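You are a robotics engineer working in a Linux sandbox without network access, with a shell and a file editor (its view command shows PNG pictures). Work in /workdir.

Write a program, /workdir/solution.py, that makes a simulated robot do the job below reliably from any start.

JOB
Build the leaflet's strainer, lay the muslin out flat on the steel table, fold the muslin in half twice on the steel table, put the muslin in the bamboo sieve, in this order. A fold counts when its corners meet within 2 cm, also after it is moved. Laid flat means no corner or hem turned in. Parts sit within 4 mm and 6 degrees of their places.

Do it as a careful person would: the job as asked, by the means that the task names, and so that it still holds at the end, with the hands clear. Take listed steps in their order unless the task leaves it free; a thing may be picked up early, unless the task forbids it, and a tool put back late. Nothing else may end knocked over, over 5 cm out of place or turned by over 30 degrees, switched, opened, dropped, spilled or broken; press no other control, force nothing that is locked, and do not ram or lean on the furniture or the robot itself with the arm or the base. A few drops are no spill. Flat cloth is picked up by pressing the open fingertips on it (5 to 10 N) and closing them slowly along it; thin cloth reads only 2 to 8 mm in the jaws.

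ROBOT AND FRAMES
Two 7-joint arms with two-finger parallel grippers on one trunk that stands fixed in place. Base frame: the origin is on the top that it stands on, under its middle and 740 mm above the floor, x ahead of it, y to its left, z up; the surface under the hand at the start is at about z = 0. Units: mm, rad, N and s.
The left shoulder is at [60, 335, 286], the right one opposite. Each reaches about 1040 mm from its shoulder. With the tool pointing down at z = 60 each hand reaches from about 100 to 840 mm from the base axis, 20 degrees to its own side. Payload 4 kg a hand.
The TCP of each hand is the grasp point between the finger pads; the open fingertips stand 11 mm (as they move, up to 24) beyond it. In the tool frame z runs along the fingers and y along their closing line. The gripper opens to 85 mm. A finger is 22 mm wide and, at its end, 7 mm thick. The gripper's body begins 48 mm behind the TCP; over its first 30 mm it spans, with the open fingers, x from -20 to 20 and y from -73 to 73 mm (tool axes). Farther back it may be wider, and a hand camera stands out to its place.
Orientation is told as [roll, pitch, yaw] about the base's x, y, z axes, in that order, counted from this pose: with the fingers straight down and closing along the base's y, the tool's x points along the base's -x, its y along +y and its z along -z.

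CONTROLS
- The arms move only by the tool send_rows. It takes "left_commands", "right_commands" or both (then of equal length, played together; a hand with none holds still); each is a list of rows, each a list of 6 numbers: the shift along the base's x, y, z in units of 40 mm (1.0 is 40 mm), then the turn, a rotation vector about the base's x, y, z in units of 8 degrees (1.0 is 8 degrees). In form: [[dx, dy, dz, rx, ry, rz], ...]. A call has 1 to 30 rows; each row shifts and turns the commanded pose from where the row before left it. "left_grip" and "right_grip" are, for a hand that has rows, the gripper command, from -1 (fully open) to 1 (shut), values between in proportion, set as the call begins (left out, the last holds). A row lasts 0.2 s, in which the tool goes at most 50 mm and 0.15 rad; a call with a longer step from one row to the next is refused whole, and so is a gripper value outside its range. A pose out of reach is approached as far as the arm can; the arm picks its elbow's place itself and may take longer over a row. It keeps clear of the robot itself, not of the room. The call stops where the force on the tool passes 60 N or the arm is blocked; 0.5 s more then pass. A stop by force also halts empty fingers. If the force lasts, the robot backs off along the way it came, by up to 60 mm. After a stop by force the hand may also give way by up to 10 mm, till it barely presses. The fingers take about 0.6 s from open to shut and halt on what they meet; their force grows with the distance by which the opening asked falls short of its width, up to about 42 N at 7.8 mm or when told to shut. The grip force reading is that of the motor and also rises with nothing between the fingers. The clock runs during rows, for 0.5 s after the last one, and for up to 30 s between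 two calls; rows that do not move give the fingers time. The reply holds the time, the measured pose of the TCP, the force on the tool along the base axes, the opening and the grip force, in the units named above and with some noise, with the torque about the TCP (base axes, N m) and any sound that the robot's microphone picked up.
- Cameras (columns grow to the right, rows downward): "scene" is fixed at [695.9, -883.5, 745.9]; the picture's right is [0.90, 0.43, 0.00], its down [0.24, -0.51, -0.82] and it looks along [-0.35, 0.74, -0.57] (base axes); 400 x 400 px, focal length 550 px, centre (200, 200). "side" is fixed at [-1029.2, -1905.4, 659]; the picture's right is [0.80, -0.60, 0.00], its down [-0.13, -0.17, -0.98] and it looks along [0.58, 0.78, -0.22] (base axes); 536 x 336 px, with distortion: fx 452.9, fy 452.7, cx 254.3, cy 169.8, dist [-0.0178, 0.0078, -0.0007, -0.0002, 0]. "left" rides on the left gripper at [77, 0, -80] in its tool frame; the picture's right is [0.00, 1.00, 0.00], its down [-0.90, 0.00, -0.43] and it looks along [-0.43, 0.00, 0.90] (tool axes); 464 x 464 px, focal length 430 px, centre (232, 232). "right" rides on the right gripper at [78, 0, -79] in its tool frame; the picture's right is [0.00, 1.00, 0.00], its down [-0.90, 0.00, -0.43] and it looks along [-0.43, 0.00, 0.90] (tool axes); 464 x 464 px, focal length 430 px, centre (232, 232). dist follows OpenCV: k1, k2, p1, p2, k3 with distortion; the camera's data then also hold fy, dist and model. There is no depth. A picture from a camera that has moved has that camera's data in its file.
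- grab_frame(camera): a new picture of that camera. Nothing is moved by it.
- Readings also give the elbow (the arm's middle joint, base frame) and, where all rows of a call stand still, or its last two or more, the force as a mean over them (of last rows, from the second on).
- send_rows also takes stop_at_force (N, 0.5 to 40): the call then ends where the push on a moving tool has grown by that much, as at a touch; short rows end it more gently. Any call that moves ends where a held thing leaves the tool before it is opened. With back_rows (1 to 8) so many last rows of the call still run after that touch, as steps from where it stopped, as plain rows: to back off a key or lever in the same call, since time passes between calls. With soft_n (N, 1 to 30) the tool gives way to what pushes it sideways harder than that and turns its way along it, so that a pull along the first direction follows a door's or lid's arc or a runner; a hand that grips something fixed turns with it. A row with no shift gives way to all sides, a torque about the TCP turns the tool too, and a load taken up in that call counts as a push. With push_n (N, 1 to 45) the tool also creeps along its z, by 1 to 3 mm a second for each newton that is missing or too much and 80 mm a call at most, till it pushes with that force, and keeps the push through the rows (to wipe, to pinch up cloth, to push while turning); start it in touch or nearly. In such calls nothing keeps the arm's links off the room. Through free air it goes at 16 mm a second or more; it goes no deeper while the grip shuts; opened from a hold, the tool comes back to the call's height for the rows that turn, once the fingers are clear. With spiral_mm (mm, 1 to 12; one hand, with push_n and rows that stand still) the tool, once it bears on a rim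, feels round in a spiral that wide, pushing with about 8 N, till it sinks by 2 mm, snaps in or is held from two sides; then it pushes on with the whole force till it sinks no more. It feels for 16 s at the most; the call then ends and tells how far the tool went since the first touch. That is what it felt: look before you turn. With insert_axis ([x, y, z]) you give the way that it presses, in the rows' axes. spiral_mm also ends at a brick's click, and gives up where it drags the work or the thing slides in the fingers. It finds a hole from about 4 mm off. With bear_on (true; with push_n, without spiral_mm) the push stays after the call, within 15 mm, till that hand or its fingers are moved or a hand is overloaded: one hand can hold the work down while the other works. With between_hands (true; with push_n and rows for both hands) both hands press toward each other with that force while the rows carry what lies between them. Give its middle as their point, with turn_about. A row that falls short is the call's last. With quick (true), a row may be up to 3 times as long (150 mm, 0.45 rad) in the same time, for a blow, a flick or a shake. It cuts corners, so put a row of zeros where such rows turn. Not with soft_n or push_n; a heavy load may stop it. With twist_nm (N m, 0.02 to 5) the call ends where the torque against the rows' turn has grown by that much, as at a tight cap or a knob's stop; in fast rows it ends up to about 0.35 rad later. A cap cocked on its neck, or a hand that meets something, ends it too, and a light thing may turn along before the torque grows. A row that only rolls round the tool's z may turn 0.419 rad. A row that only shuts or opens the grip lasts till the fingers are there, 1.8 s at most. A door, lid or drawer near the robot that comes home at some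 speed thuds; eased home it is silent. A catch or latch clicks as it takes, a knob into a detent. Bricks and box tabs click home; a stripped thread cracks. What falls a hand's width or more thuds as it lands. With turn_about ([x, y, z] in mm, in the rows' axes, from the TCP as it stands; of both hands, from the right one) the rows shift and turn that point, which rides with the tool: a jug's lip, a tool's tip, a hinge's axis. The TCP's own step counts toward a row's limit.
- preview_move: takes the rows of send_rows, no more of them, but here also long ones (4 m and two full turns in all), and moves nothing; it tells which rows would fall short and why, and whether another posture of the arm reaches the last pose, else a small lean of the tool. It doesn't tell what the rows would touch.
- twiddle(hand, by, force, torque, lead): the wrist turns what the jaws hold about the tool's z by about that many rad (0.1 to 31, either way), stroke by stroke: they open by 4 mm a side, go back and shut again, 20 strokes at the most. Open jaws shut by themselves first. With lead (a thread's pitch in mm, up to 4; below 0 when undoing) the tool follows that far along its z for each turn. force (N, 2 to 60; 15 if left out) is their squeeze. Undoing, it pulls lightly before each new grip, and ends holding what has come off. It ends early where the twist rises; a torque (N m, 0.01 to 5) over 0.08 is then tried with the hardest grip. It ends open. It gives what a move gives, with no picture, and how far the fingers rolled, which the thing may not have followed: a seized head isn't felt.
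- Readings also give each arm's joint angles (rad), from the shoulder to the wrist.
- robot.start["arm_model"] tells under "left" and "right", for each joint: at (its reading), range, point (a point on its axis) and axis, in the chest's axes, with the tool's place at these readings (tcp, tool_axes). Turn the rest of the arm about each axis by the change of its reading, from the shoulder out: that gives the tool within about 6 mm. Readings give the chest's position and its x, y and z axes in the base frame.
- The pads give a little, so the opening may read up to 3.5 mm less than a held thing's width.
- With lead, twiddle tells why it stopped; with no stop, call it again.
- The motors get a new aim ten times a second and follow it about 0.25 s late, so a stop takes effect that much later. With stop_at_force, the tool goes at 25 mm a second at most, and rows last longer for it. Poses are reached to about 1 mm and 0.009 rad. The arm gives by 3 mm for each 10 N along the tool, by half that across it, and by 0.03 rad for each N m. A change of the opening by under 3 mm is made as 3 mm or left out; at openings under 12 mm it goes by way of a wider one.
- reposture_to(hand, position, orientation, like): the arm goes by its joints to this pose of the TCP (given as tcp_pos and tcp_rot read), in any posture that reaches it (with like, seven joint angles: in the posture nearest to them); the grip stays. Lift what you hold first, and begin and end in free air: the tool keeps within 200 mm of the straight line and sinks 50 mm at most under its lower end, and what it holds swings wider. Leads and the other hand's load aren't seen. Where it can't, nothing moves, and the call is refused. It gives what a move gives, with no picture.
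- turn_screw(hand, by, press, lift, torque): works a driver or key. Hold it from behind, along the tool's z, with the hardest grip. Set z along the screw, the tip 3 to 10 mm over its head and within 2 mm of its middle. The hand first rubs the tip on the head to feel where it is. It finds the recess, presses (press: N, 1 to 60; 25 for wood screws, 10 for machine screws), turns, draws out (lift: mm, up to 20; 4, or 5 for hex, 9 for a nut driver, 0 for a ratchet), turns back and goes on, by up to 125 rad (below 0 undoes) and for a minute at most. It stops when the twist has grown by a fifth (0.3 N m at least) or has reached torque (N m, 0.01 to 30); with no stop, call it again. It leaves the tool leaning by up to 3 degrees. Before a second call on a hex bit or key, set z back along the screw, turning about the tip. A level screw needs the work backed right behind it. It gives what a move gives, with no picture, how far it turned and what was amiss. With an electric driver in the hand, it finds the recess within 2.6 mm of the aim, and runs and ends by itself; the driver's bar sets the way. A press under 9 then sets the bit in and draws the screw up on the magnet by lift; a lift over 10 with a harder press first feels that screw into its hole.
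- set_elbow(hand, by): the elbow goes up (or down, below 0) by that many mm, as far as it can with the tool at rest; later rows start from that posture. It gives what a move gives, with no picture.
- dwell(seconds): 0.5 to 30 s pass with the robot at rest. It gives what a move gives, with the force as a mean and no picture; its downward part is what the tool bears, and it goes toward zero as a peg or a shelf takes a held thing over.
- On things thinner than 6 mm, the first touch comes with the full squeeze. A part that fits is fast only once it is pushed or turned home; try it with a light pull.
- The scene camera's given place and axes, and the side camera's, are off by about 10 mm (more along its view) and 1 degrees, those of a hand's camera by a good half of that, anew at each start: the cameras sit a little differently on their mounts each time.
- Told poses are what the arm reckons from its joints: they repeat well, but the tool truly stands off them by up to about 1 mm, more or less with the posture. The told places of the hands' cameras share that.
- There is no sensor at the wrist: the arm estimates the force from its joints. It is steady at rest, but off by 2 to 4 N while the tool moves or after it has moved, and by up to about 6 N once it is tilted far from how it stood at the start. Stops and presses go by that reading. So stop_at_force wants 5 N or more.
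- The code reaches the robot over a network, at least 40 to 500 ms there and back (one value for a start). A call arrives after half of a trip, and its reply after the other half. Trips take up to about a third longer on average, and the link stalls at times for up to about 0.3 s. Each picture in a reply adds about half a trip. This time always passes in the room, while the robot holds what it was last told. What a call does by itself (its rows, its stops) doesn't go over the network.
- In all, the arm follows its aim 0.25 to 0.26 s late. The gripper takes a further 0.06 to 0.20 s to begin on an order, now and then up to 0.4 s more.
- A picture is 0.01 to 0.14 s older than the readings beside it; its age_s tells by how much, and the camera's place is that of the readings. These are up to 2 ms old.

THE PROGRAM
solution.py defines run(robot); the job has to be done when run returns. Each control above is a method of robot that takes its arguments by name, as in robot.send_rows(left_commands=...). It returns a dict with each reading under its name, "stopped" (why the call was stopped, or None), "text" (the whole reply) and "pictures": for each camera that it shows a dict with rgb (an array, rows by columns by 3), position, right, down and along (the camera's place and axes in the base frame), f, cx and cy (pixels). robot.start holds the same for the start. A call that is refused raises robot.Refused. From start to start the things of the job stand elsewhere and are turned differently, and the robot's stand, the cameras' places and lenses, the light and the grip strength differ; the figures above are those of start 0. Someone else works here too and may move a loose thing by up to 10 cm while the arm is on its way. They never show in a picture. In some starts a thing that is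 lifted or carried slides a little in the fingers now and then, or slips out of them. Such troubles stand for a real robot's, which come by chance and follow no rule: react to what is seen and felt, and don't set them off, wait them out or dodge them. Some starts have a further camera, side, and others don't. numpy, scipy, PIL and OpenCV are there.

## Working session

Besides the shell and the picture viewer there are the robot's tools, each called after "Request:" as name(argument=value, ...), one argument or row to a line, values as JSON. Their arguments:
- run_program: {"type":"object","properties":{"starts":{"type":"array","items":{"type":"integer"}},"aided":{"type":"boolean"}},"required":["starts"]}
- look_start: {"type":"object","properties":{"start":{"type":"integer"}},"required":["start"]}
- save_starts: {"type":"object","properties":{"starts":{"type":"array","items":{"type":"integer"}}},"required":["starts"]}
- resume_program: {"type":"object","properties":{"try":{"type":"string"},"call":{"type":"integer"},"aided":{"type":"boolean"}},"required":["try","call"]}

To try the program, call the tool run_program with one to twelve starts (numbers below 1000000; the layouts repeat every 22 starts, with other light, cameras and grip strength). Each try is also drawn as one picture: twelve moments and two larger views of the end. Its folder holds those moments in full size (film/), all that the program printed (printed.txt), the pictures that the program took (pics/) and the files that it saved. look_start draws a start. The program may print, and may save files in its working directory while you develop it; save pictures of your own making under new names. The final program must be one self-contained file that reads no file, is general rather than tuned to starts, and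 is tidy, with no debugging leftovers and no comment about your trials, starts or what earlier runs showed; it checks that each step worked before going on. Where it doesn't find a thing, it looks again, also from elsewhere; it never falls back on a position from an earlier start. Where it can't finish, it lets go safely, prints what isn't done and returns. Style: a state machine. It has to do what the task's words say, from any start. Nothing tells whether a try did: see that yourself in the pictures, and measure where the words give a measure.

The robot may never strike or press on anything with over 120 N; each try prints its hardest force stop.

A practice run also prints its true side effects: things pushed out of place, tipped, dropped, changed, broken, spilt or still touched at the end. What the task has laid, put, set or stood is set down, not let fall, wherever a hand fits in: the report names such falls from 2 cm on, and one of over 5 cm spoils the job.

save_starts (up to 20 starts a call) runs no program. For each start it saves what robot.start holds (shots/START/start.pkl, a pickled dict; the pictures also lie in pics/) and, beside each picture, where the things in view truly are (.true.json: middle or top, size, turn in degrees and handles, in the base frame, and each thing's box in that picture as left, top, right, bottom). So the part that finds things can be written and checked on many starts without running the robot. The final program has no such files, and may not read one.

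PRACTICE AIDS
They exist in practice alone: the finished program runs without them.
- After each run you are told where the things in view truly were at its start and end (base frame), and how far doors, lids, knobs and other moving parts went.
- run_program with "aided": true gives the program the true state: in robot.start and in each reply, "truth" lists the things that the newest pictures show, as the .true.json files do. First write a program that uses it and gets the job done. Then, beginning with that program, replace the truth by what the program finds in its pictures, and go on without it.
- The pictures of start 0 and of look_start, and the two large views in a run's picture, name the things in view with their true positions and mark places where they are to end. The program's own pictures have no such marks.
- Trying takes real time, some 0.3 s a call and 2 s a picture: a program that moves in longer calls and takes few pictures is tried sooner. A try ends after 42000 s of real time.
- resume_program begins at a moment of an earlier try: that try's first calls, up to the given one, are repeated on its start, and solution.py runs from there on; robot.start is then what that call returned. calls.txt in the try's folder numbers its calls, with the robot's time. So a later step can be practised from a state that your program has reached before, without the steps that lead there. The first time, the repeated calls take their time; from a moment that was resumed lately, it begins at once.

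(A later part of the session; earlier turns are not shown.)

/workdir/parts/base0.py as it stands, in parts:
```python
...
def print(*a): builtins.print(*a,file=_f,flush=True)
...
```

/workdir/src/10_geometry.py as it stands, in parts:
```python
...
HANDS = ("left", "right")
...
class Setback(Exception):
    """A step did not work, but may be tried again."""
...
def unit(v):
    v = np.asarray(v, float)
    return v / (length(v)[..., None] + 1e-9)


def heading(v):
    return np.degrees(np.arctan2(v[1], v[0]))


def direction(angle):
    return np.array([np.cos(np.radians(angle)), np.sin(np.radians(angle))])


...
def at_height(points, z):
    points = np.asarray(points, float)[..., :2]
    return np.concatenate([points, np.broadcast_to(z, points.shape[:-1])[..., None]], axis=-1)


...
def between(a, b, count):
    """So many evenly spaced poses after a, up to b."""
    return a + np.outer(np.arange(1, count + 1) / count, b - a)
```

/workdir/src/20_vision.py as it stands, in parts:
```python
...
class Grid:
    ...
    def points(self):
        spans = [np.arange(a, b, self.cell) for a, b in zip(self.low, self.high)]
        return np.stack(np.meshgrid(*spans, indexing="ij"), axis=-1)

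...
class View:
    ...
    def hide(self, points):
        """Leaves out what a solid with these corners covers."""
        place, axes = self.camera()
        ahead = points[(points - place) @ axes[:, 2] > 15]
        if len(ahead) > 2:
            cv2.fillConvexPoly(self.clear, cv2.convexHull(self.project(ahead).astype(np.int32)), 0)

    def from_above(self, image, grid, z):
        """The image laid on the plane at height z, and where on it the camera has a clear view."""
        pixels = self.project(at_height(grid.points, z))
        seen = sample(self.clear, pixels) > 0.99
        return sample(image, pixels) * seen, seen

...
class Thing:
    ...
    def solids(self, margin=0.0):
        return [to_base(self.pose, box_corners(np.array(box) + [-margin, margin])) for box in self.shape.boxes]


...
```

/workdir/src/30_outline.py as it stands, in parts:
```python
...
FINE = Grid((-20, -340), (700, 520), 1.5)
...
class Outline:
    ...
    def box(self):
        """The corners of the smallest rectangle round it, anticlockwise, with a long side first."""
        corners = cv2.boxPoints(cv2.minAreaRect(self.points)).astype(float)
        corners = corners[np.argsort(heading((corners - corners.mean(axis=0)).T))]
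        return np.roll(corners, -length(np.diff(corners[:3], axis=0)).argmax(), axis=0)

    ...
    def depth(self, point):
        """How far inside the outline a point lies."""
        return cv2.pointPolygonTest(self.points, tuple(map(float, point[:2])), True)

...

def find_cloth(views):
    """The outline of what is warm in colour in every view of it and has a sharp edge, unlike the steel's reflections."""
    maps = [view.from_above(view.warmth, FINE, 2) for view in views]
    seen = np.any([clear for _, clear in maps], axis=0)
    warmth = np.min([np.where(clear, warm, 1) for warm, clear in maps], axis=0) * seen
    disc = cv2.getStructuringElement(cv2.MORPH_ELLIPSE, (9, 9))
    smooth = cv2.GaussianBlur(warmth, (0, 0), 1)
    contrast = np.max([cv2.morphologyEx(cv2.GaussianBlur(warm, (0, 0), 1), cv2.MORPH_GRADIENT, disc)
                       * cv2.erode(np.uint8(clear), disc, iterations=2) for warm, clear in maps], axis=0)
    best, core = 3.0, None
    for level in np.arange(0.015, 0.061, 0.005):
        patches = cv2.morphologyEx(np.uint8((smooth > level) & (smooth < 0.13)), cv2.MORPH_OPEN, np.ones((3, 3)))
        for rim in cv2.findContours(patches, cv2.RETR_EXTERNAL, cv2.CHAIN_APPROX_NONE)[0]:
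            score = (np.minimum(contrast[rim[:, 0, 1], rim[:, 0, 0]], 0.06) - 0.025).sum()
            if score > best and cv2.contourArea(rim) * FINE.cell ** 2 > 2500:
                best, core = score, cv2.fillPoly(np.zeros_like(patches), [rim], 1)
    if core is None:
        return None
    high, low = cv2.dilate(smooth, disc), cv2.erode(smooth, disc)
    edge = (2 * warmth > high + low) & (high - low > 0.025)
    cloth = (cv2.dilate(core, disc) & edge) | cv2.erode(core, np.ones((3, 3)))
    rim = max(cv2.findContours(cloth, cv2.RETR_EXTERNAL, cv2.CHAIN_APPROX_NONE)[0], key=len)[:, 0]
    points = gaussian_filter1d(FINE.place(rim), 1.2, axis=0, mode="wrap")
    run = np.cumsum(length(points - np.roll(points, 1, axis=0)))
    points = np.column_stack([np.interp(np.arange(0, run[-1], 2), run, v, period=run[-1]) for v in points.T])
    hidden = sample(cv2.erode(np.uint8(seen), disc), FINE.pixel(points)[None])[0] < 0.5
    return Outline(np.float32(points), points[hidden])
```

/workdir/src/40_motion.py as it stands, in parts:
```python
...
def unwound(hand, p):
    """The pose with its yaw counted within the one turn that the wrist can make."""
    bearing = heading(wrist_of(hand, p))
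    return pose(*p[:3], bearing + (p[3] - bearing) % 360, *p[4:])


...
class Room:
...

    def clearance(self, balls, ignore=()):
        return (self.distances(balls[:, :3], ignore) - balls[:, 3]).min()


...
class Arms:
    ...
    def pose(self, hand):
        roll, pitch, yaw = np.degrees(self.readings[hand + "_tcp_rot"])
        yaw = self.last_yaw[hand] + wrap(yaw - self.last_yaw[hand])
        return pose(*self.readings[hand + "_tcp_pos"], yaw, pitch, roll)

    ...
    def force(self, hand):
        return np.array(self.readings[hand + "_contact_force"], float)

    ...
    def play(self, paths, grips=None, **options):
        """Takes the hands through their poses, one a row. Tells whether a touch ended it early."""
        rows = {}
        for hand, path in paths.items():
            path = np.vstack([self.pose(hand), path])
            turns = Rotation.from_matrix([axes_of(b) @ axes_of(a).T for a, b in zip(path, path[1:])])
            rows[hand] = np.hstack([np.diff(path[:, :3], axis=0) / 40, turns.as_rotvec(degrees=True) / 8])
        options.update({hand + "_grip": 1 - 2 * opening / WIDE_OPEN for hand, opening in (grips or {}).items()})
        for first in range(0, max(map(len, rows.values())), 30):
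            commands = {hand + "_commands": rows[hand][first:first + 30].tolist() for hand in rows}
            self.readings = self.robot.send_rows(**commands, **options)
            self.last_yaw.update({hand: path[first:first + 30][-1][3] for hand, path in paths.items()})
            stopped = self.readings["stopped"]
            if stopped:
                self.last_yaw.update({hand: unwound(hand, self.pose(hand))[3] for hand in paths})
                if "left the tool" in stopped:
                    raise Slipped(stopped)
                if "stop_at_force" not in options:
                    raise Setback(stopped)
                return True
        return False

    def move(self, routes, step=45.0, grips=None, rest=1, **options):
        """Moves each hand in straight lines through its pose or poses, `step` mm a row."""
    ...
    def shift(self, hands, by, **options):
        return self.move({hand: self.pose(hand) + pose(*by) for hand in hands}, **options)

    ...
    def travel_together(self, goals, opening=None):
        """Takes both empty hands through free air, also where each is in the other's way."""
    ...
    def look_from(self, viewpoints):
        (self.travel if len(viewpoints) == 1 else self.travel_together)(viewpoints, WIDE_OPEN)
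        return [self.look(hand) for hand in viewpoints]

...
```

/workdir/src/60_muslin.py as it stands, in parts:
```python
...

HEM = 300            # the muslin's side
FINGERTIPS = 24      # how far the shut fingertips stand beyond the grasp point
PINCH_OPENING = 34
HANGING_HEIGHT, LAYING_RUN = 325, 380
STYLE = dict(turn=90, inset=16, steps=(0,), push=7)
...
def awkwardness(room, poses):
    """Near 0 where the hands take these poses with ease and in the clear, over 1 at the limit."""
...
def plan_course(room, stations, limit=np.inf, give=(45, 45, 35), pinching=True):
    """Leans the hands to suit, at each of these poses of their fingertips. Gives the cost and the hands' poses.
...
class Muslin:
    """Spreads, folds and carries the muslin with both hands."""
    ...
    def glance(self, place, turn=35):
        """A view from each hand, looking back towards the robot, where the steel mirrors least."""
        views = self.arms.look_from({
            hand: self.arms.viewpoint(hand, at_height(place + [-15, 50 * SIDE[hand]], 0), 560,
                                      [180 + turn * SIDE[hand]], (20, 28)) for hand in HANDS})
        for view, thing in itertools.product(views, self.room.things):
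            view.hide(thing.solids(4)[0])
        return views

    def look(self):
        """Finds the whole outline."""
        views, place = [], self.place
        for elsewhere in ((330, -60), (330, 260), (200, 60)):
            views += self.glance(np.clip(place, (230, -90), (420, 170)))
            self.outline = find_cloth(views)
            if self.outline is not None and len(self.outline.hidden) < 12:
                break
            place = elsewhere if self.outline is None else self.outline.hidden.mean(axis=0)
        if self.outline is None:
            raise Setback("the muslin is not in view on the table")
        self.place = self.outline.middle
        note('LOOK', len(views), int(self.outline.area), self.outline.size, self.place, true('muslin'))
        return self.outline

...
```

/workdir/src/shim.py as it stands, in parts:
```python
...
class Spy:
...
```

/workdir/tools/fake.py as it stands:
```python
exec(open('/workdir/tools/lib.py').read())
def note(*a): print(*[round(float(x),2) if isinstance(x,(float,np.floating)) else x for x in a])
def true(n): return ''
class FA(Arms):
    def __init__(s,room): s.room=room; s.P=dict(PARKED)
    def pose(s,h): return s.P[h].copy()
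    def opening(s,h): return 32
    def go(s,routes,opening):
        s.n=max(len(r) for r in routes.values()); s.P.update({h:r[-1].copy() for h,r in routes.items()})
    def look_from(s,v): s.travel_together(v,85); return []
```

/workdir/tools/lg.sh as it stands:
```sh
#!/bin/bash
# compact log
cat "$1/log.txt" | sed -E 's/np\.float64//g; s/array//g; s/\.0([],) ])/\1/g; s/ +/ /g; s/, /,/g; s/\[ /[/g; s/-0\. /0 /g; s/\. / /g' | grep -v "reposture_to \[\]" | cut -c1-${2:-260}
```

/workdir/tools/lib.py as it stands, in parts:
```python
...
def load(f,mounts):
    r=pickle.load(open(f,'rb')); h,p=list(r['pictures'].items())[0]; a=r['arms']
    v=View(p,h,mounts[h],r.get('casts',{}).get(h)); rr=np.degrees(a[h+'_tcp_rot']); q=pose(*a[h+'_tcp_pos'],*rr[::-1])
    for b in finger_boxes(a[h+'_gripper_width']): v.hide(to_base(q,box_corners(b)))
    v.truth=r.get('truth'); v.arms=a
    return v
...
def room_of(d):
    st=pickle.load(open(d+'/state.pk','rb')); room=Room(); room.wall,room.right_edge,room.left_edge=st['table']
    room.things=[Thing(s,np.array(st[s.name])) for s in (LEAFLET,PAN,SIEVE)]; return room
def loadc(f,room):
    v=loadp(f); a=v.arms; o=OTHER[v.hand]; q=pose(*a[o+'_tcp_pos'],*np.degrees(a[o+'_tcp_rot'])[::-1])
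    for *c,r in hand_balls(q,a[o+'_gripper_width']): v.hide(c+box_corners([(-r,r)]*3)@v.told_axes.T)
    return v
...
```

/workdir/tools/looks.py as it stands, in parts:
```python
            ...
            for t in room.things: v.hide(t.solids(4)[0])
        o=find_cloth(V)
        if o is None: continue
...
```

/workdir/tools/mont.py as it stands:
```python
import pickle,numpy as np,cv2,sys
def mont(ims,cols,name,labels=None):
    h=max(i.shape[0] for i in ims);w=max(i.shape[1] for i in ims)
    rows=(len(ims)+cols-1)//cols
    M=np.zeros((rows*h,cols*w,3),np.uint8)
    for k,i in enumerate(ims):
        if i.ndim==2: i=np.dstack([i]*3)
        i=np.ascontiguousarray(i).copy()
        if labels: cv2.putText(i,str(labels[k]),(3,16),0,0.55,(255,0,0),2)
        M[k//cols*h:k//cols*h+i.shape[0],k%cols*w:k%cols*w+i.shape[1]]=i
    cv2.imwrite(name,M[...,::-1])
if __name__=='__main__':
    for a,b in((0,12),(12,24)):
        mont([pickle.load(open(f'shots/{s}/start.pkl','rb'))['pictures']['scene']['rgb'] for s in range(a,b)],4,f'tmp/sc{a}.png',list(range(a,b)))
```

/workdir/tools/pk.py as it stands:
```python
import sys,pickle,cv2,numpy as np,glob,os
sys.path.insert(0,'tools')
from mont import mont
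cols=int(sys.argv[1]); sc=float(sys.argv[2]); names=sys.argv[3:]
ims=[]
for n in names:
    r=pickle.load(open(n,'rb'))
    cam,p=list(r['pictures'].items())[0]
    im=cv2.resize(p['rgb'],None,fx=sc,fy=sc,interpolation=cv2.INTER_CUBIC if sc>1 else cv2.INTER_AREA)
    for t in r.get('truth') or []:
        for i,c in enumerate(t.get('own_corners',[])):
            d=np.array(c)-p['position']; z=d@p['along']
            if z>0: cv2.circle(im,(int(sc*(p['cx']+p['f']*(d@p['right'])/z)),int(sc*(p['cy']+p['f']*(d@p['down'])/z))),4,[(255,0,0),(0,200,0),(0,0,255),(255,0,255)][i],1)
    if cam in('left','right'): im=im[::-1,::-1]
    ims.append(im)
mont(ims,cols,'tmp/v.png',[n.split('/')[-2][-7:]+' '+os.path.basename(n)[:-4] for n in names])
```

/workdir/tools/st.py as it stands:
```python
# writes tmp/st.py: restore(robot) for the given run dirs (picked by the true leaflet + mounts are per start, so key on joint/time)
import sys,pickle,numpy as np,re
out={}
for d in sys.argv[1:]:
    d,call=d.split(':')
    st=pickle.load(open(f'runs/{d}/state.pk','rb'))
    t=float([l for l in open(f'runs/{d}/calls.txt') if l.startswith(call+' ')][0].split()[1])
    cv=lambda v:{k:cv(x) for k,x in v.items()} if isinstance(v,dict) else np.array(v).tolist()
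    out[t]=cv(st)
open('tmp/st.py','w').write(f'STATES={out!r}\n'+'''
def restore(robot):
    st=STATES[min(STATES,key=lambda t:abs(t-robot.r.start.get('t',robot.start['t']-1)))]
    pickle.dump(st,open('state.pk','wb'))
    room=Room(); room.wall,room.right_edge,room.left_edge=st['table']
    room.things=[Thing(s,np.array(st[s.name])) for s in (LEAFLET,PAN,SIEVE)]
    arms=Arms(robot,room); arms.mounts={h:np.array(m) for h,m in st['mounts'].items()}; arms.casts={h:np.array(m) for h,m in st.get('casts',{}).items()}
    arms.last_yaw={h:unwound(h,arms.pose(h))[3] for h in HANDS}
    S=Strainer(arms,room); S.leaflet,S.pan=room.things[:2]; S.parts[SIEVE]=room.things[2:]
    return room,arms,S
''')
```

View /workdir/tmp/v2.png

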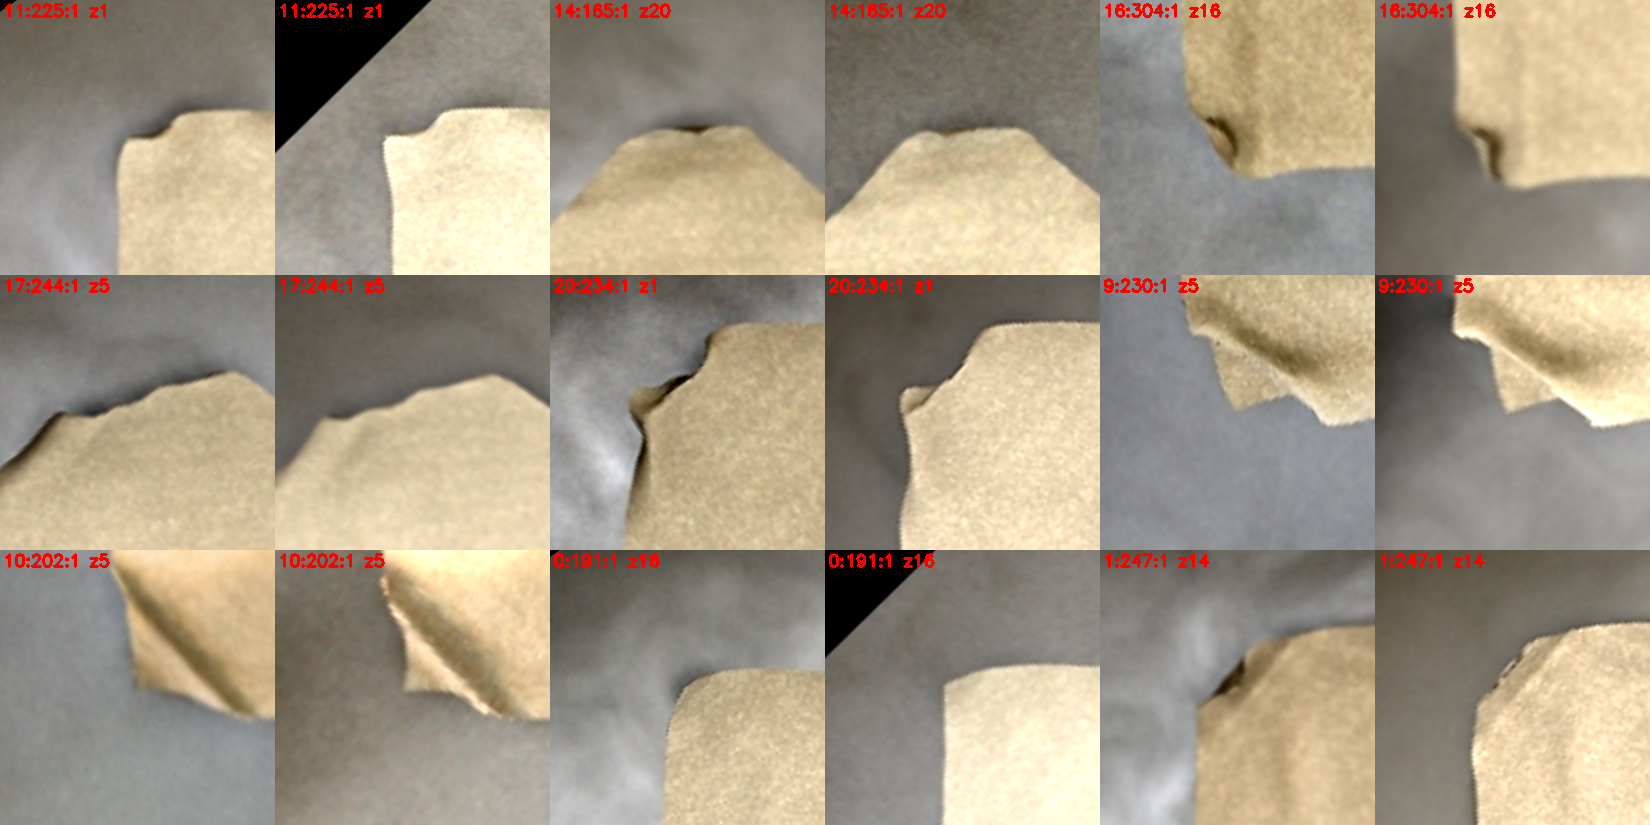

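View /workdir/tmp/v.png

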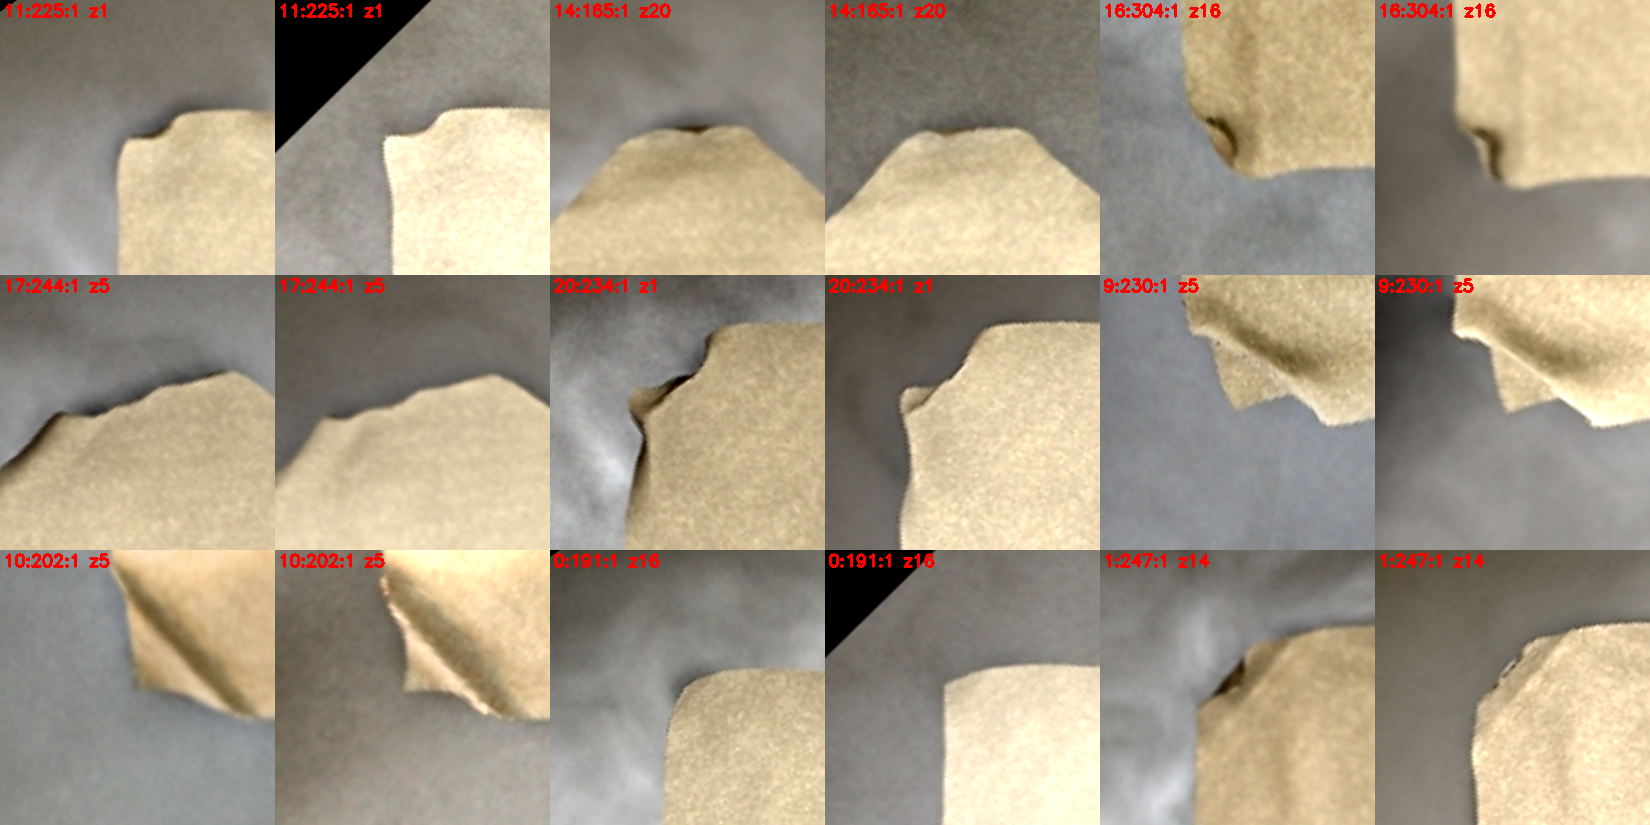

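```bash
cd /workdir && python3 - <<'E'
p='src/30_outline.py'; s=open(p).read()
s=s.replace('''def find_cloth(views):''','''def find_cloth(views, room):''')
s=s.replace('''    maps = [view.from_above(view.warmth, FINE, 2) for view in views]
    seen = np.any([clear for _, clear in maps], axis=0)
    warmth = np.min([np.where(clear, warm, 1) for warm, clear in maps], axis=0) * seen
''','''    x, y = FINE.points.transpose(2, 0, 1)
    on_table = (x < room.wall - 10) & (y < room.left_edge - 6)
    maps, proofs = [], 0
    for view in views:
        for solid in room.solids():
            view.hide(solid)
        glare = cv2.GaussianBlur(view.rgb[..., 0], (0, 0), 0.8) > 246
        maps.append(view.from_above(np.maximum(view.warmth, np.where(glare, 0.06, -1)), FINE, 2))
        proofs = proofs + view.from_above(2 - glare, FINE, 2)[0]
    seen = on_table & (proofs > 1.5)
    warmth = np.min([np.where(clear, warm, 1) for warm, clear in maps], axis=0) * seen
''')
open(p,'w').write(s)
p='src/40_motion.py'; s=open(p).read()
s=s.replace('''    def clearance(self, balls, ignore=()):''','''    def solids(self):
        """The corners of everything that may block a view."""
        ring = direction(np.arange(0, 360, 30)).T
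        posts = [np.vstack([at_height([x, y] + radius * ring, z) for z in (0, min(height, 340))])
                 for x, y, radius, height in self.POSTS]
        return posts + [thing.solids(4)[0] for thing in self.things]

    def clearance(self, balls, ignore=()):''')
s=s.replace('''if "stop_at_force" not in options:''','''if not options.keys() & {"stop_at_force", "spiral_mm"}:''')
open(p,'w').write(s)
p='src/60_muslin.py'; s=open(p).read()
s=s.replace("HEM = 300 ","HEM = 315 ").replace("HANGING_HEIGHT, LAYING_RUN = 325, 380","HANGING_HEIGHT, LAYING_RUN = 330, 390")
s=s.replace('''        views = self.arms.look_from({
''','''        return self.arms.look_from({
''').replace('''        for view, thing in itertools.product(views, self.room.things):
            view.hide(thing.solids(4)[0])
        return views
''','').replace("find_cloth(views)","find_cloth(views, self.room)")
s+='''
    def smooth(self, start, end, anchor):
        """Holds the cloth down at the anchor, and strokes it from start to end with the other hand."""
        arms, best, plan = self.arms, 3.0, None
        for (stroker, holder), flip, yaw in itertools.product((HANDS, HANDS[::-1]), (90, 270), (180, 120, 240)):
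            hold, first = unwound(holder, pose(*anchor, 0, yaw)), unwound(stroker, pose(*start, 0, heading(end - start) + flip))
            cost, course = plan_course(self.room, [{holder: hold, stroker: first + pose(*done * (end - start))} for done in (0, 1)], best)
            if course:
                best, plan = cost, (stroker, holder, course)
        if plan is None:
            raise Setback("a corner of the muslin is out of reach")
        stroker, holder, (first, last) = plan
        arms.travel_together({hand: p + pose(z=60) for hand, p in first.items()}, 0)
        arms.move({hand: p + pose(z=3) for hand, p in first.items()}, step=20)
        arms.shift([holder], (0, 0, 0), push_n=10, bear_on=True)
        arms.shift([stroker], (0, 0, 0), push_n=STYLE['stroke'])
        note('stroke', best, stroker, arms.pose(stroker), arms.force(stroker), arms.force(holder))
        if STYLE.get('snap'):
            for p in between(first[stroker], last[stroker], 4)[:-1]:
                arms.move({stroker: p + pose(z=arms.pose(stroker)[2] - p[2])}, step=8, push_n=STYLE['stroke']); arms.look(stroker); note(arms.pose(stroker), arms.force(stroker), true('muslin'))
        arms.move({stroker: last[stroker] + pose(z=arms.pose(stroker)[2] - first[stroker][2])}, step=8, push_n=STYLE['stroke'])
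        arms.shift(HANDS, (0, 0, 60), step=30)
        if STYLE.get('snap'): arms.look(stroker); note(true('muslin'))
'''
open(p,'w').write(s)
E
sed -i 's/o=find_cloth(V)/o=find_cloth(V,room)/' tools/looks.py
cat > tmp/r.py <<'E'
def run(robot):
  try:
    room,arms,S=restore(Spy(robot)); STYLE['snap']=1
    M=Muslin(arms,room)
    for f in (3,6):
        o=M.look(); STYLE['stroke']=f
        c=min(o.box,key=o.depth); m=-o.depth(c); u=unit(c-o.box.mean(0)); note('depths',[round(o.depth(c)) for c in o.box])
        M.smooth(c-(2*m+40)*u,c+15*u,c-270*u)
    o=M.look(); note('depths',[round(o.depth(c)) for c in o.box])
  except Exception as e: note(traceback.format_exc()); print('EXC',e)
E
python3 tools/st.py 013_start14:146 013_start10:169; tools/mk.sh tmp/st.py tmp/r.py
```

```text
(no output)
```

Request:
resume_program(
  try="013_start14",
  call=146,
  aided=true,
)

```text
start 14: the program ran to its end; ended at 367 s after 35 calls; force stops 0; side effects: none; picture: runs/014_start14/film.png
truly, at the start (base frame, mm): sieve batten middle [436.0, 286.0, 13.0], turned -112.0 degrees; sieve batten middle [594.0, 298.0, 13.0], turned 58.0 degrees; bamboo sieve middle [229.0, 214.0, 21.0], turned -89.0 degrees; muslin middle [296.0, -33.0, 15.0], its own corners [[411.0, -34.0, 1.0], [353.0, 38.0, 2.0], [229.0, -60.0, 5.0], [232.0, -128.0, 1.0]], 23% lying open; steel table top [320.0, -4.0, 0.0], turned 90.0 degrees; bamboo sieve top [229.0, 214.0, 4.0], turned 91.0 degrees; strainer leaflet middle [590.0, -178.0, 133.0], turned -91.0 degrees; blue syrup pan middle [340.0, -320.0, 38.0], turned 0.0 degrees; light switch rocker middle [735.0, 200.0, 453.0], turned to 7.0 degrees (shut -7.0, open 7.0)
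truly, at the end (base frame, mm): sieve batten middle [340.0, -375.0, 79.0], turned -180.0 degrees; sieve batten middle [341.0, -265.0, 79.0], turned 0.0 degrees; bamboo sieve middle [339.0, -319.0, 104.0], turned -90.0 degrees; muslin middle [290.0, 112.0, 2.0], its own corners [[297.0, -110.0, 8.0], [492.0, 125.0, 18.0], [283.0, 332.0, 1.0], [89.0, 118.0, 1.0]], 89% lying open; steel table top [320.0, -4.0, 0.0], turned 90.0 degrees; bamboo sieve top [339.0, -319.0, 87.0], turned -180.0 degrees; light switch rocker middle [735.0, 200.0, 453.0], turned to 7.0 degrees (shut -7.0, open 7.0); strainer leaflet middle [590.0, -178.0, 133.0], turned -91.0 degrees
truly, parts that move: light switch rocker turns from -7 (shut) to 7 (open) degrees: 7 at the start, 7 to 7 on the way, 7 at the end
```

Request:
resume_program(
  try="013_start10",
  call=169,
  aided=true,
)

```text
start 10: the program ran to its end; ended at 387 s after 3 calls; force stops 0; side effects: none; picture: runs/015_start10/film.png
truly, at the start (base frame, mm): sieve batten middle [448.0, 312.0, 13.0], turned -98.0 degrees; sieve batten middle [594.0, 312.0, 13.0], turned -66.0 degrees; bamboo sieve middle [244.0, 220.0, 21.0], turned 95.0 degrees; muslin middle [380.0, -42.0, 16.0], its own corners [[486.0, -92.0, 1.0], [465.0, 6.0, 2.0], [295.0, -72.0, 1.0], [322.0, -144.0, 1.0]], 24% lying open; steel table top [320.0, -4.0, 0.0], turned 90.0 degrees; bamboo sieve top [244.0, 220.0, 4.0], turned -85.0 degrees; light switch rocker middle [735.0, 200.0, 453.0], turned to 7.0 degrees (shut -7.0, open 7.0); strainer leaflet middle [600.0, -118.0, 133.0], turned -83.0 degrees; blue syrup pan middle [340.0, -320.0, 38.0], turned 0.0 degrees
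truly, at the end (base frame, mm): sieve batten middle [341.0, -375.0, 79.0], turned 0.0 degrees; sieve batten middle [340.0, -265.0, 79.0], turned 0.0 degrees; bamboo sieve middle [340.0, -319.0, 104.0], turned 90.0 degrees; muslin middle [264.0, 48.0, 1.0], its own corners [[425.0, 191.0, 1.0], [129.0, 193.0, 3.0], [97.0, -99.0, 1.0], [408.0, -111.0, 1.0]], 95% lying open; steel table top [320.0, -4.0, 0.0], turned 90.0 degrees; bamboo sieve top [340.0, -319.0, 87.0], turned -180.0 degrees; light switch rocker middle [735.0, 200.0, 453.0], turned to 7.0 degrees (shut -7.0, open 7.0); strainer leaflet middle [600.0, -118.0, 133.0], turned -83.0 degrees
truly, parts that move: light switch rocker turns from -7 (shut) to 7 (open) degrees: 7 at the start, 7 to 7 on the way, 7 at the end
EXC no clear way for the two hands
```

```bash
cd /workdir; for d in runs/01[45]_*; do tools/lg.sh $d; done; python3 tools/pk.py 7 0.55 runs/01[45]_*/p*.pkl
```

```text
[3 t328 r439] LOOK 2 92554 [316.9 308.8] [288.1 105.1] [([[294,-120,13],[476,104,20],[281,323,1],[80,96,1]],20,0.94)]
[3 t328 r439] depths [-25,-4,-19,-1]
[7 t336 r454] stroke 0.01 left [415.6 102.8 25.1 269.4 0.1 0.2] [-1 -0.3 1.1] [0.2 -1.9 10.4]
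[9 t337 r462] [441.7 103.5 25 268.1 0.2 -0.2] [-4.1 0.1 3.2] [([[307,-113,12],[496,106,20],[301,316,1],[83,97,2]],20,0.93)]
[11 t339 r471] [468.5 101.8 24.8 266.1 -0.1 -0.1] [-3.1 -0.2 3.7] [([[313,-108,12],[506,104,20],[310,311,1],[87,98,3]],20,0.9)]
[13 t341 r479] [494.9 102.6 24.9 264.4 -0.3 0.1] [-4 -0.6 4.2] [([[314,-110,12],[508,104,20],[309,312,1],[86,98,2]],20,0.91)]
[16 t344 r491] [([[302,-115,11],[505,103,18],[295,316,1],[79,99,1]],18,0.92)]
[19 t348 r494] LOOK 2 90955 [311.7 307 ] [290 102.8] [([[302,-115,11],[505,103,18],[295,316,1],[79,99,1]],18,0.92)]
[19 t348 r494] depths [-7,-3,-5,-8]
[23 t355 r509] stroke 0.05 left [292.4 265.1 25.9 181.2 -6.8 0.1] [-0.7 -0.4 4.5] [0.1 -1.4 11.2]
[25 t357 r517] [292.9 282.9 26 180.7 -8.6 0.2] [-0.2 -1.9 6.7] [([[299,-113,8],[506,112,18],[292,333,1],[78,108,3]],18,0.96)]
[27 t358 r525] [292.7 301 26.3 181.1 -10.4 0 ] [-0.4 -2.2 5.3] [([[298,-107,5],[496,126,19],[290,346,1],[86,122,2]],19,0.92)]
[29 t360 r532] [294.2 318 26.4 180.7 -12.2 0.1] [-1.2 -5.5 6.2] [([[297,-99,3],[484,139,19],[284,357,15],[98,138,2]],19,0.86)]
[32 t363 r542] [([[297,-110,8],[492,125,18],[283,332,1],[89,118,1]],18,0.89)]
[35 t367 r545] LOOK 2 87455 [317.9 308.6] [289.7 110.2] [([[297,-110,8],[492,125,18],[283,332,1],[89,118,1]],18,0.89)]
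[35 t367 r545] depths [-1,-18,-2,-30]
[3 t387 r464] LOOK 2 95196 [316.4 315.6] [264.7 48.1] [([[425,191,1],[129,193,3],[97,-99,1],[408,-111,1]],18,0.95)]
[3 t387 r464] depths [-3,-12,-9,-27]
[3 t387 r465] Traceback (most recent call last): File "solution.py",line 1300,in run M.smooth(c-(2*m+40)*u,c+15*u,c-270*u) ~~~~~~~~^^^^^^^^^^^^^^^^^^^^^^^^^^^^^ File "solution.py",line 1244,in smooth arms.travel_together({hand: p + pose(z=60) for hand,p in fir
```

View /workdir/tmp/v.png

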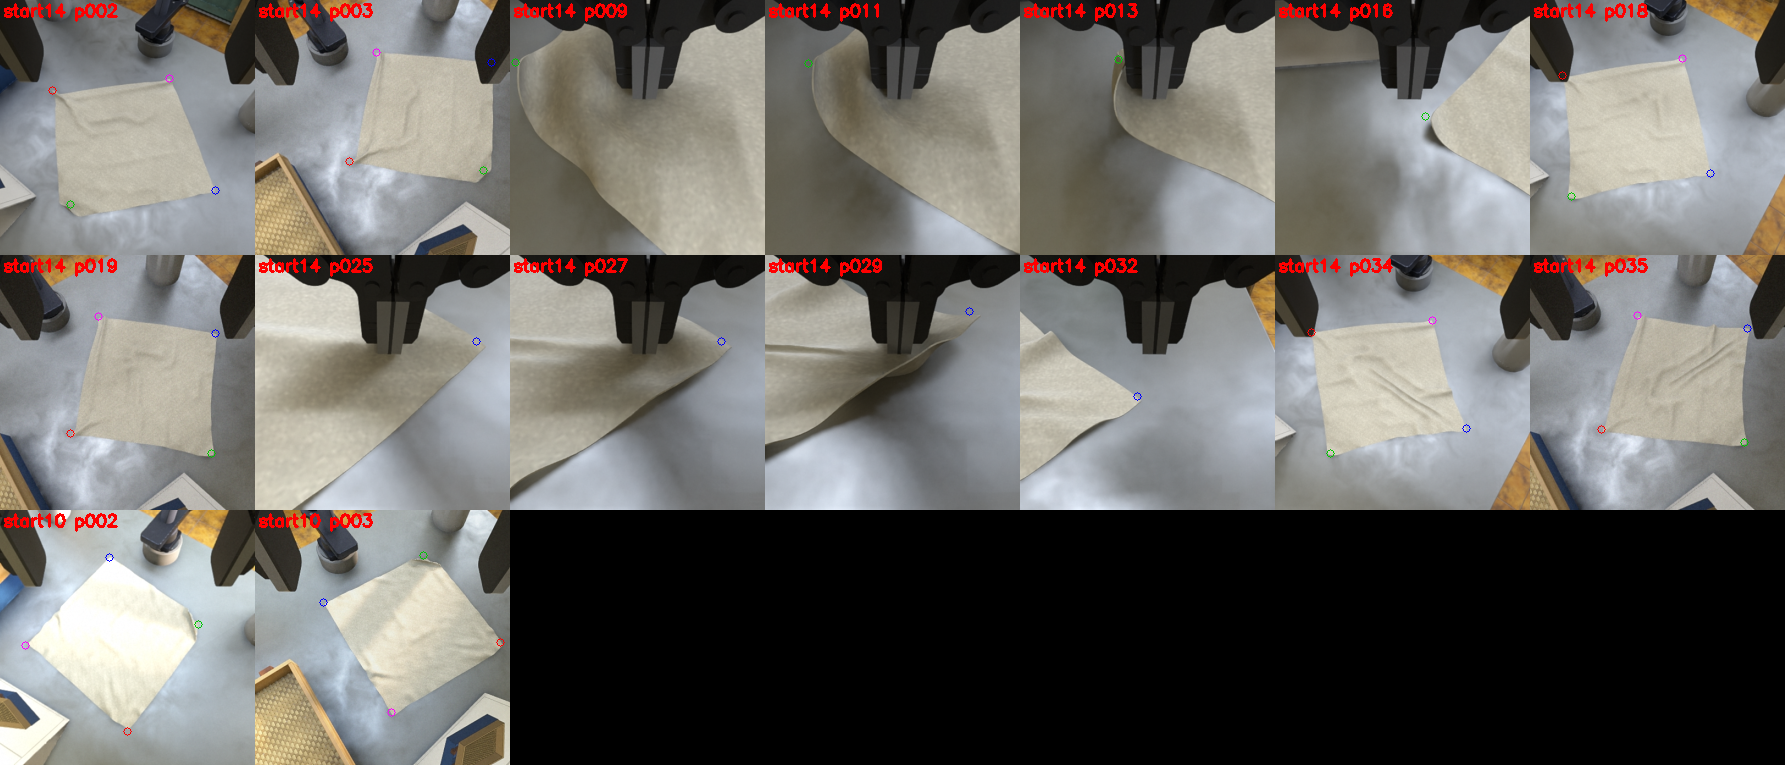

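```bash
cd /workdir && cat > tmp/t.py <<'E'
exec(open('/workdir/tools/fake.py').read())
d='runs/015_start10'; room=room_of(d); V=[loadc(f,room) for f in sorted(glob.glob(d+'/p*.pkl'))]
o=find_cloth(V,room); A=FA(room); M=Muslin(A,room); M.glance(M.place); print(A.P)
def tt(g,o): print(g,awkwardness(room,g)); raise SystemExit
A.travel_together=tt
c=min(o.box,key=o.depth); m=-o.depth(c); u=unit(c-o.box.mean(0)); M.smooth(c-(2*m+40)*u,c+15*u,c-270*u)
E
python3 tmp/t.py; tools/lg.sh runs/013_start3 330 | grep -v "stops so far: 1,the hardest at 72 N'\]" | grep -B3 -A1 "! send_rows.*passed its limit"; tools/lg.sh runs/013_start1 250 | grep -v -e panfit -e "\] pan " | head -22
```

```text
{'left': array([355.4, 140.3, 439.2, 215. ,   5.5,   0. ]), 'right': array([ 355.4, -100.3,  439.2,  145. ,    5.5,    0. ])}
{'left': array([297.3,  16.1,  85.2, 240. ,  -7. ,   0. ]), 'right': array([176.9, 143.3,  85.2, 221.6,   7. ,   0. ])} 0.0
[167 t408 r587] STYLE {'turn': 0,'inset': 22,'steps': (24,14,0),'push': 7,'snap': 1}
[167 t408 r591] PAIR 2.57 [383.8 406.4] 113.02 [232.4 402.7] 21.2 cost 4 None
[167 t408 r596] PAIR 2.8 [383.8 406.4] 113.02 [239.9 398 ] 46.03 cost 2.04 (90,([280,40]))
[168 t428 r609] ! send_rows ['stops so far: 1,the hardest at 72 N','stopped in row 23 (left hand): the force on the tool passed its limit at 72 N (the readings are from after the stop) (hand on the other arm); the commanded pose is now the measured one']
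[168 t428 r609] SETBACK stopped in row 23 (left hand): the force on the tool passed its limit at 72 N (the readings are from after the stop) (hand on the other arm); the commanded pose is now the measured one
[20 t49 r84] survey {'left': ([-0.9,0.7,0.4,-0.2,-0.1,0 ]),'right': ([2.7,-1.1,-7.2,-0.1,-0.3,0.5])} [449 -32 0 -3 26 0.] 680 -407 499.0
[41 t111 r141] ! send_rows ['heard: thud','stopped in row 21 (left hand): the held thing left the tool; the commanded pose is now the measured one']
[41 t111 r141] SETBACK stopped in row 21 (left hand): the held thing left the tool; the commanded pose is now the measured one
[69 t171 r198] touched left [248.2 -216.1 96.8 -0.1 -21.9 0 ] False [0.6 0 -0.9 0.2 0.1 -0.1] [-1.4 -0.1 4.1] [([290,-216,79],0,0),([502,361,13],-74,0),([261,332,21],0,0)]
[95 t229 r256] held [(([290.3,-327.3,111.8,180.2,0.1,-0.1]),(0.99)),(([290.3,-327.4,111.8,180.2,0.1,-0.1]),(0.99)),(([290.3,-327.3,111.8,180.2,0.1,-0.1]),(0.99)),(([290.3,-327.4,111.9,180.2,0.1,-0.1]),(0.99))] expected [292.1 -327.3 116 180.2 -0.3 -0
[98 t235 r261] touched left [291.3 -328 99.6 179.9 19.5 0 ] True [-0.2 -0.2 8.2 0.1 0.1 -0.1] [-2.5 1.8 0.2] [([290,-216,79],0,0),([291,-328,87],0,0),([261,332,21],0,0)]
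[99 t238 r265] ! send_rows ['the left tool went since the first touch: [-1.2,-0.9,-7.9]','stopped in row 2 (left hand): it sank and bears again,or is held from two sides; the commanded pose is now the measured one']
[104 t252 r279] SETBACK stopped in row 2 (left hand): it sank and bears again,or is held from two sides; the commanded pose is now the measured one
[130 t306 r333] held [(([290.7,-330.4,115.2,179.7,0.2,-0.1]),(0.99)),(([290.7,-330.4,115.2,179.7,0.2,-0.1]),(0.99)),(([290.7,-330.4,115.2,179.7,0.2,-0.1]),(0.99)),(([290.7,-330.3,115.2,179.7,0.2,-0.1]),(0.98))] expected [291.2 -330.4 116.1 179.7 0.2 
[133 t312 r339] touched left [289.6 -329.5 96.2 179.8 20 0 ] False [0.2 0.8 -0.3 0 -0.1 0 ] [-1.4 2.4 1 ] [([290,-218,79],0,0),([290,-329,79],0,0),([261,332,21],0,0)]
[163 t380 r405] touched right [288.4 -378.4 123.3 179.5 -10.8 0.6] False [-0.2 -0.4 -1.8 0 0.2 0 ] [2.1 1 -3.1] [([290,-218,79],0,0),([290,-329,79],0,0),([289,-274,106],0,1)]
[171 t399 r420] BUILT
[174 t404 r427] LOOK 2 18757 [173.8 170.4] [297.3 47 ] [([[406,7,1],[360,85,2],[201,85,1],[269,-52,1]],69,0.2)]
[174 t404 r427] STYLE {'turn': 90,'inset': 12,'steps': (24,14,0),'push': 7,'snap': 1}
[174 t404 r435] PAIR 2.27 [267.8 -47.9] 119.18 [402.7 9.4] 49.18 cost 1 (270,([250,20]))
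[178 t427 r458] pressed [(([263.1,-36.2,26.5,2.1,-14.1,0.1]),([0 ,1.6,6 ])),(([391 ,14.7,24.8,252.8,0.1,0 ]),([-0.1,-0.3,8.1]))]
[182 t441 r529] pinched [2,1.5]
[184 t441 r533] held [([[390,9,14],[371,85,2],[200,84,1],[267,-51,9]],46,0.23)]
[186 t452 r586] stretch True 229.69 -0.15 2.8 [2,1.5]
[187 t453 r595] stretch True 231.54 -0.15 2.25 [2,1.5]
[188 t455 r603] stretch True 231.85 -0.15 3.1 [2,1.5]
[189 t455 r605] hanging [([[355,261,327],[335,287,62],[126,241,121],[122,266,319]],352,0.12)]
```

```bash
cd /workdir && cat > tools/moved.py <<'E'
# reports when the pan / seated parts / leaflet changed place (aided runs)
import pickle,glob,sys,numpy as np
for d in sys.argv[1:]:
    last={}; out=[]
    for f in sorted(glob.glob(d+'/p*.pkl'),key=lambda f:int(f.split('/p')[-1][:-4])):
        for t in pickle.load(open(f,'rb')).get('truth') or []:
            if 'centre' in t and (t['name'] in('blue syrup pan','strainer leaflet') or t['name']=='bamboo sieve' and 100<t['centre'][2]<106):
                v=np.array(t['centre']+[t['yaw']%90 if abs(t['yaw']%90-45)<25 else (t['yaw']+45)%90-45]); n=t['name'].split()[-1]
                if n in last and np.abs(v-last[n]).max()>1.1: out.append(f"{f.split('/p')[-1][:-4]}:{n}{(v-last[n]).astype(int).tolist()}"); last[n]=v
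                last.setdefault(n,v)
    if out: print(d,*out)
E
python3 tools/moved.py runs/013_* runs/011_*; tools/lg.sh runs/013_start1 200 | sed -n '/^\[199/,/^\[276/p' | grep -e pressed -e PAIR -e SETB
```

```text
runs/013_start1 065:pan[0, -3, 0, 0] 220:sieve[-1, -5, 0, -2]
runs/011_start3 134:sieve[-2, 1, 0, -1] 163:sieve[-2, 1, 0, -1] 192:sieve[0, 3, 0, -1] 220:sieve[1, -8, 0, 3]
[199 t476 r661] PAIR 0.51 [56.1 -103.4] 81.51 [338.1 -167.2] 92.97 cost 4 None
[199 t476 r664] PAIR 0.87 [103 136.1] 61.77 [56.1 -103.4] 81.51 cost 4 None
[199 t476 r664] PAIR 1.39 [362.5 127.8] 125.21 [103 136.1] 61.77 cost 0.61 (90,([260,90]))
[202 t489 r677] pressed [(([355 ,117.9,24 ,135.2,0 ,0.1]),([-0.5,1.8,8.3])),(([114.9,135 ,25.1,248.7,-7 ,0.2]),([1.6,-2.1,8.1]))]
[206 t492 r698] SETBACK the muslin is not between the fingers
[211 t501 r711] PAIR 0.45 [64.1 -106.4] 82.34 [352.9 -158.8] 93.29 cost 1.45 (270,([250,20]))
[215 t519 r728] pressed [(([80 ,-102.7,25.5,371.6,13.8,-0.4]),([2.9,-0.4,7.3])),(([339.1,-140.3,24.3,126.9,49.1,-0.4]),([1 ,2.1,1.2]))]
[233 t562 r855] PAIR 0.29 [91.7 -123.3] 83.17 [399.4 -127.7] 81.88 cost 1.99 (270,([250,20]))
[237 t579 r870] pressed [(([104.4,-119.9,26.5,-52.9,13.6,0.5]),([1 ,2.1,8.4])),(([393.1,-116.2,25.1,222.8,-6.9,0.1]),([-1.3,0.4,8.3]))]
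[241 t594 r914] SETBACK stopped in row 3 (left hand): the held thing left the tool; the commanded pose is now the measured one
[247 t606 r926] PAIR 0.69 [91.4 147.4] 70.5 [85.5 -129.1] 99.22 cost 0.82 (180,([250,50]))
[250 t615 r936] pressed [(([107.3,135.6,26.5,143.6,-20.7,0.2]),([0.3,-1.1,6.8])),(([99.2,-118.4,26.2,219.3,-13.9,0 ]),([1.3,0.5,7.9]))]
[254 t619 r953] SETBACK the muslin is not between the fingers
[259 t626 r963] PAIR 0.44 [75.6 -119.8] 93.26 [377.1 -141.5] 97.2 cost 1.57 (270,([250,20]))
[263 t642 r976] pressed [(([96.3,-111.2,26.4,-54 ,13.5,0.1]),([-0.5,1.4,8.4])),(([369.1,-120.3,26.1,218.2,-21 ,-0.2]),([-1.5,-0.2,10.2]))]
[269 t657 r1043] SETBACK stopped in row 8 (left hand): the held thing left the tool; the commanded pose is now the measured one
```

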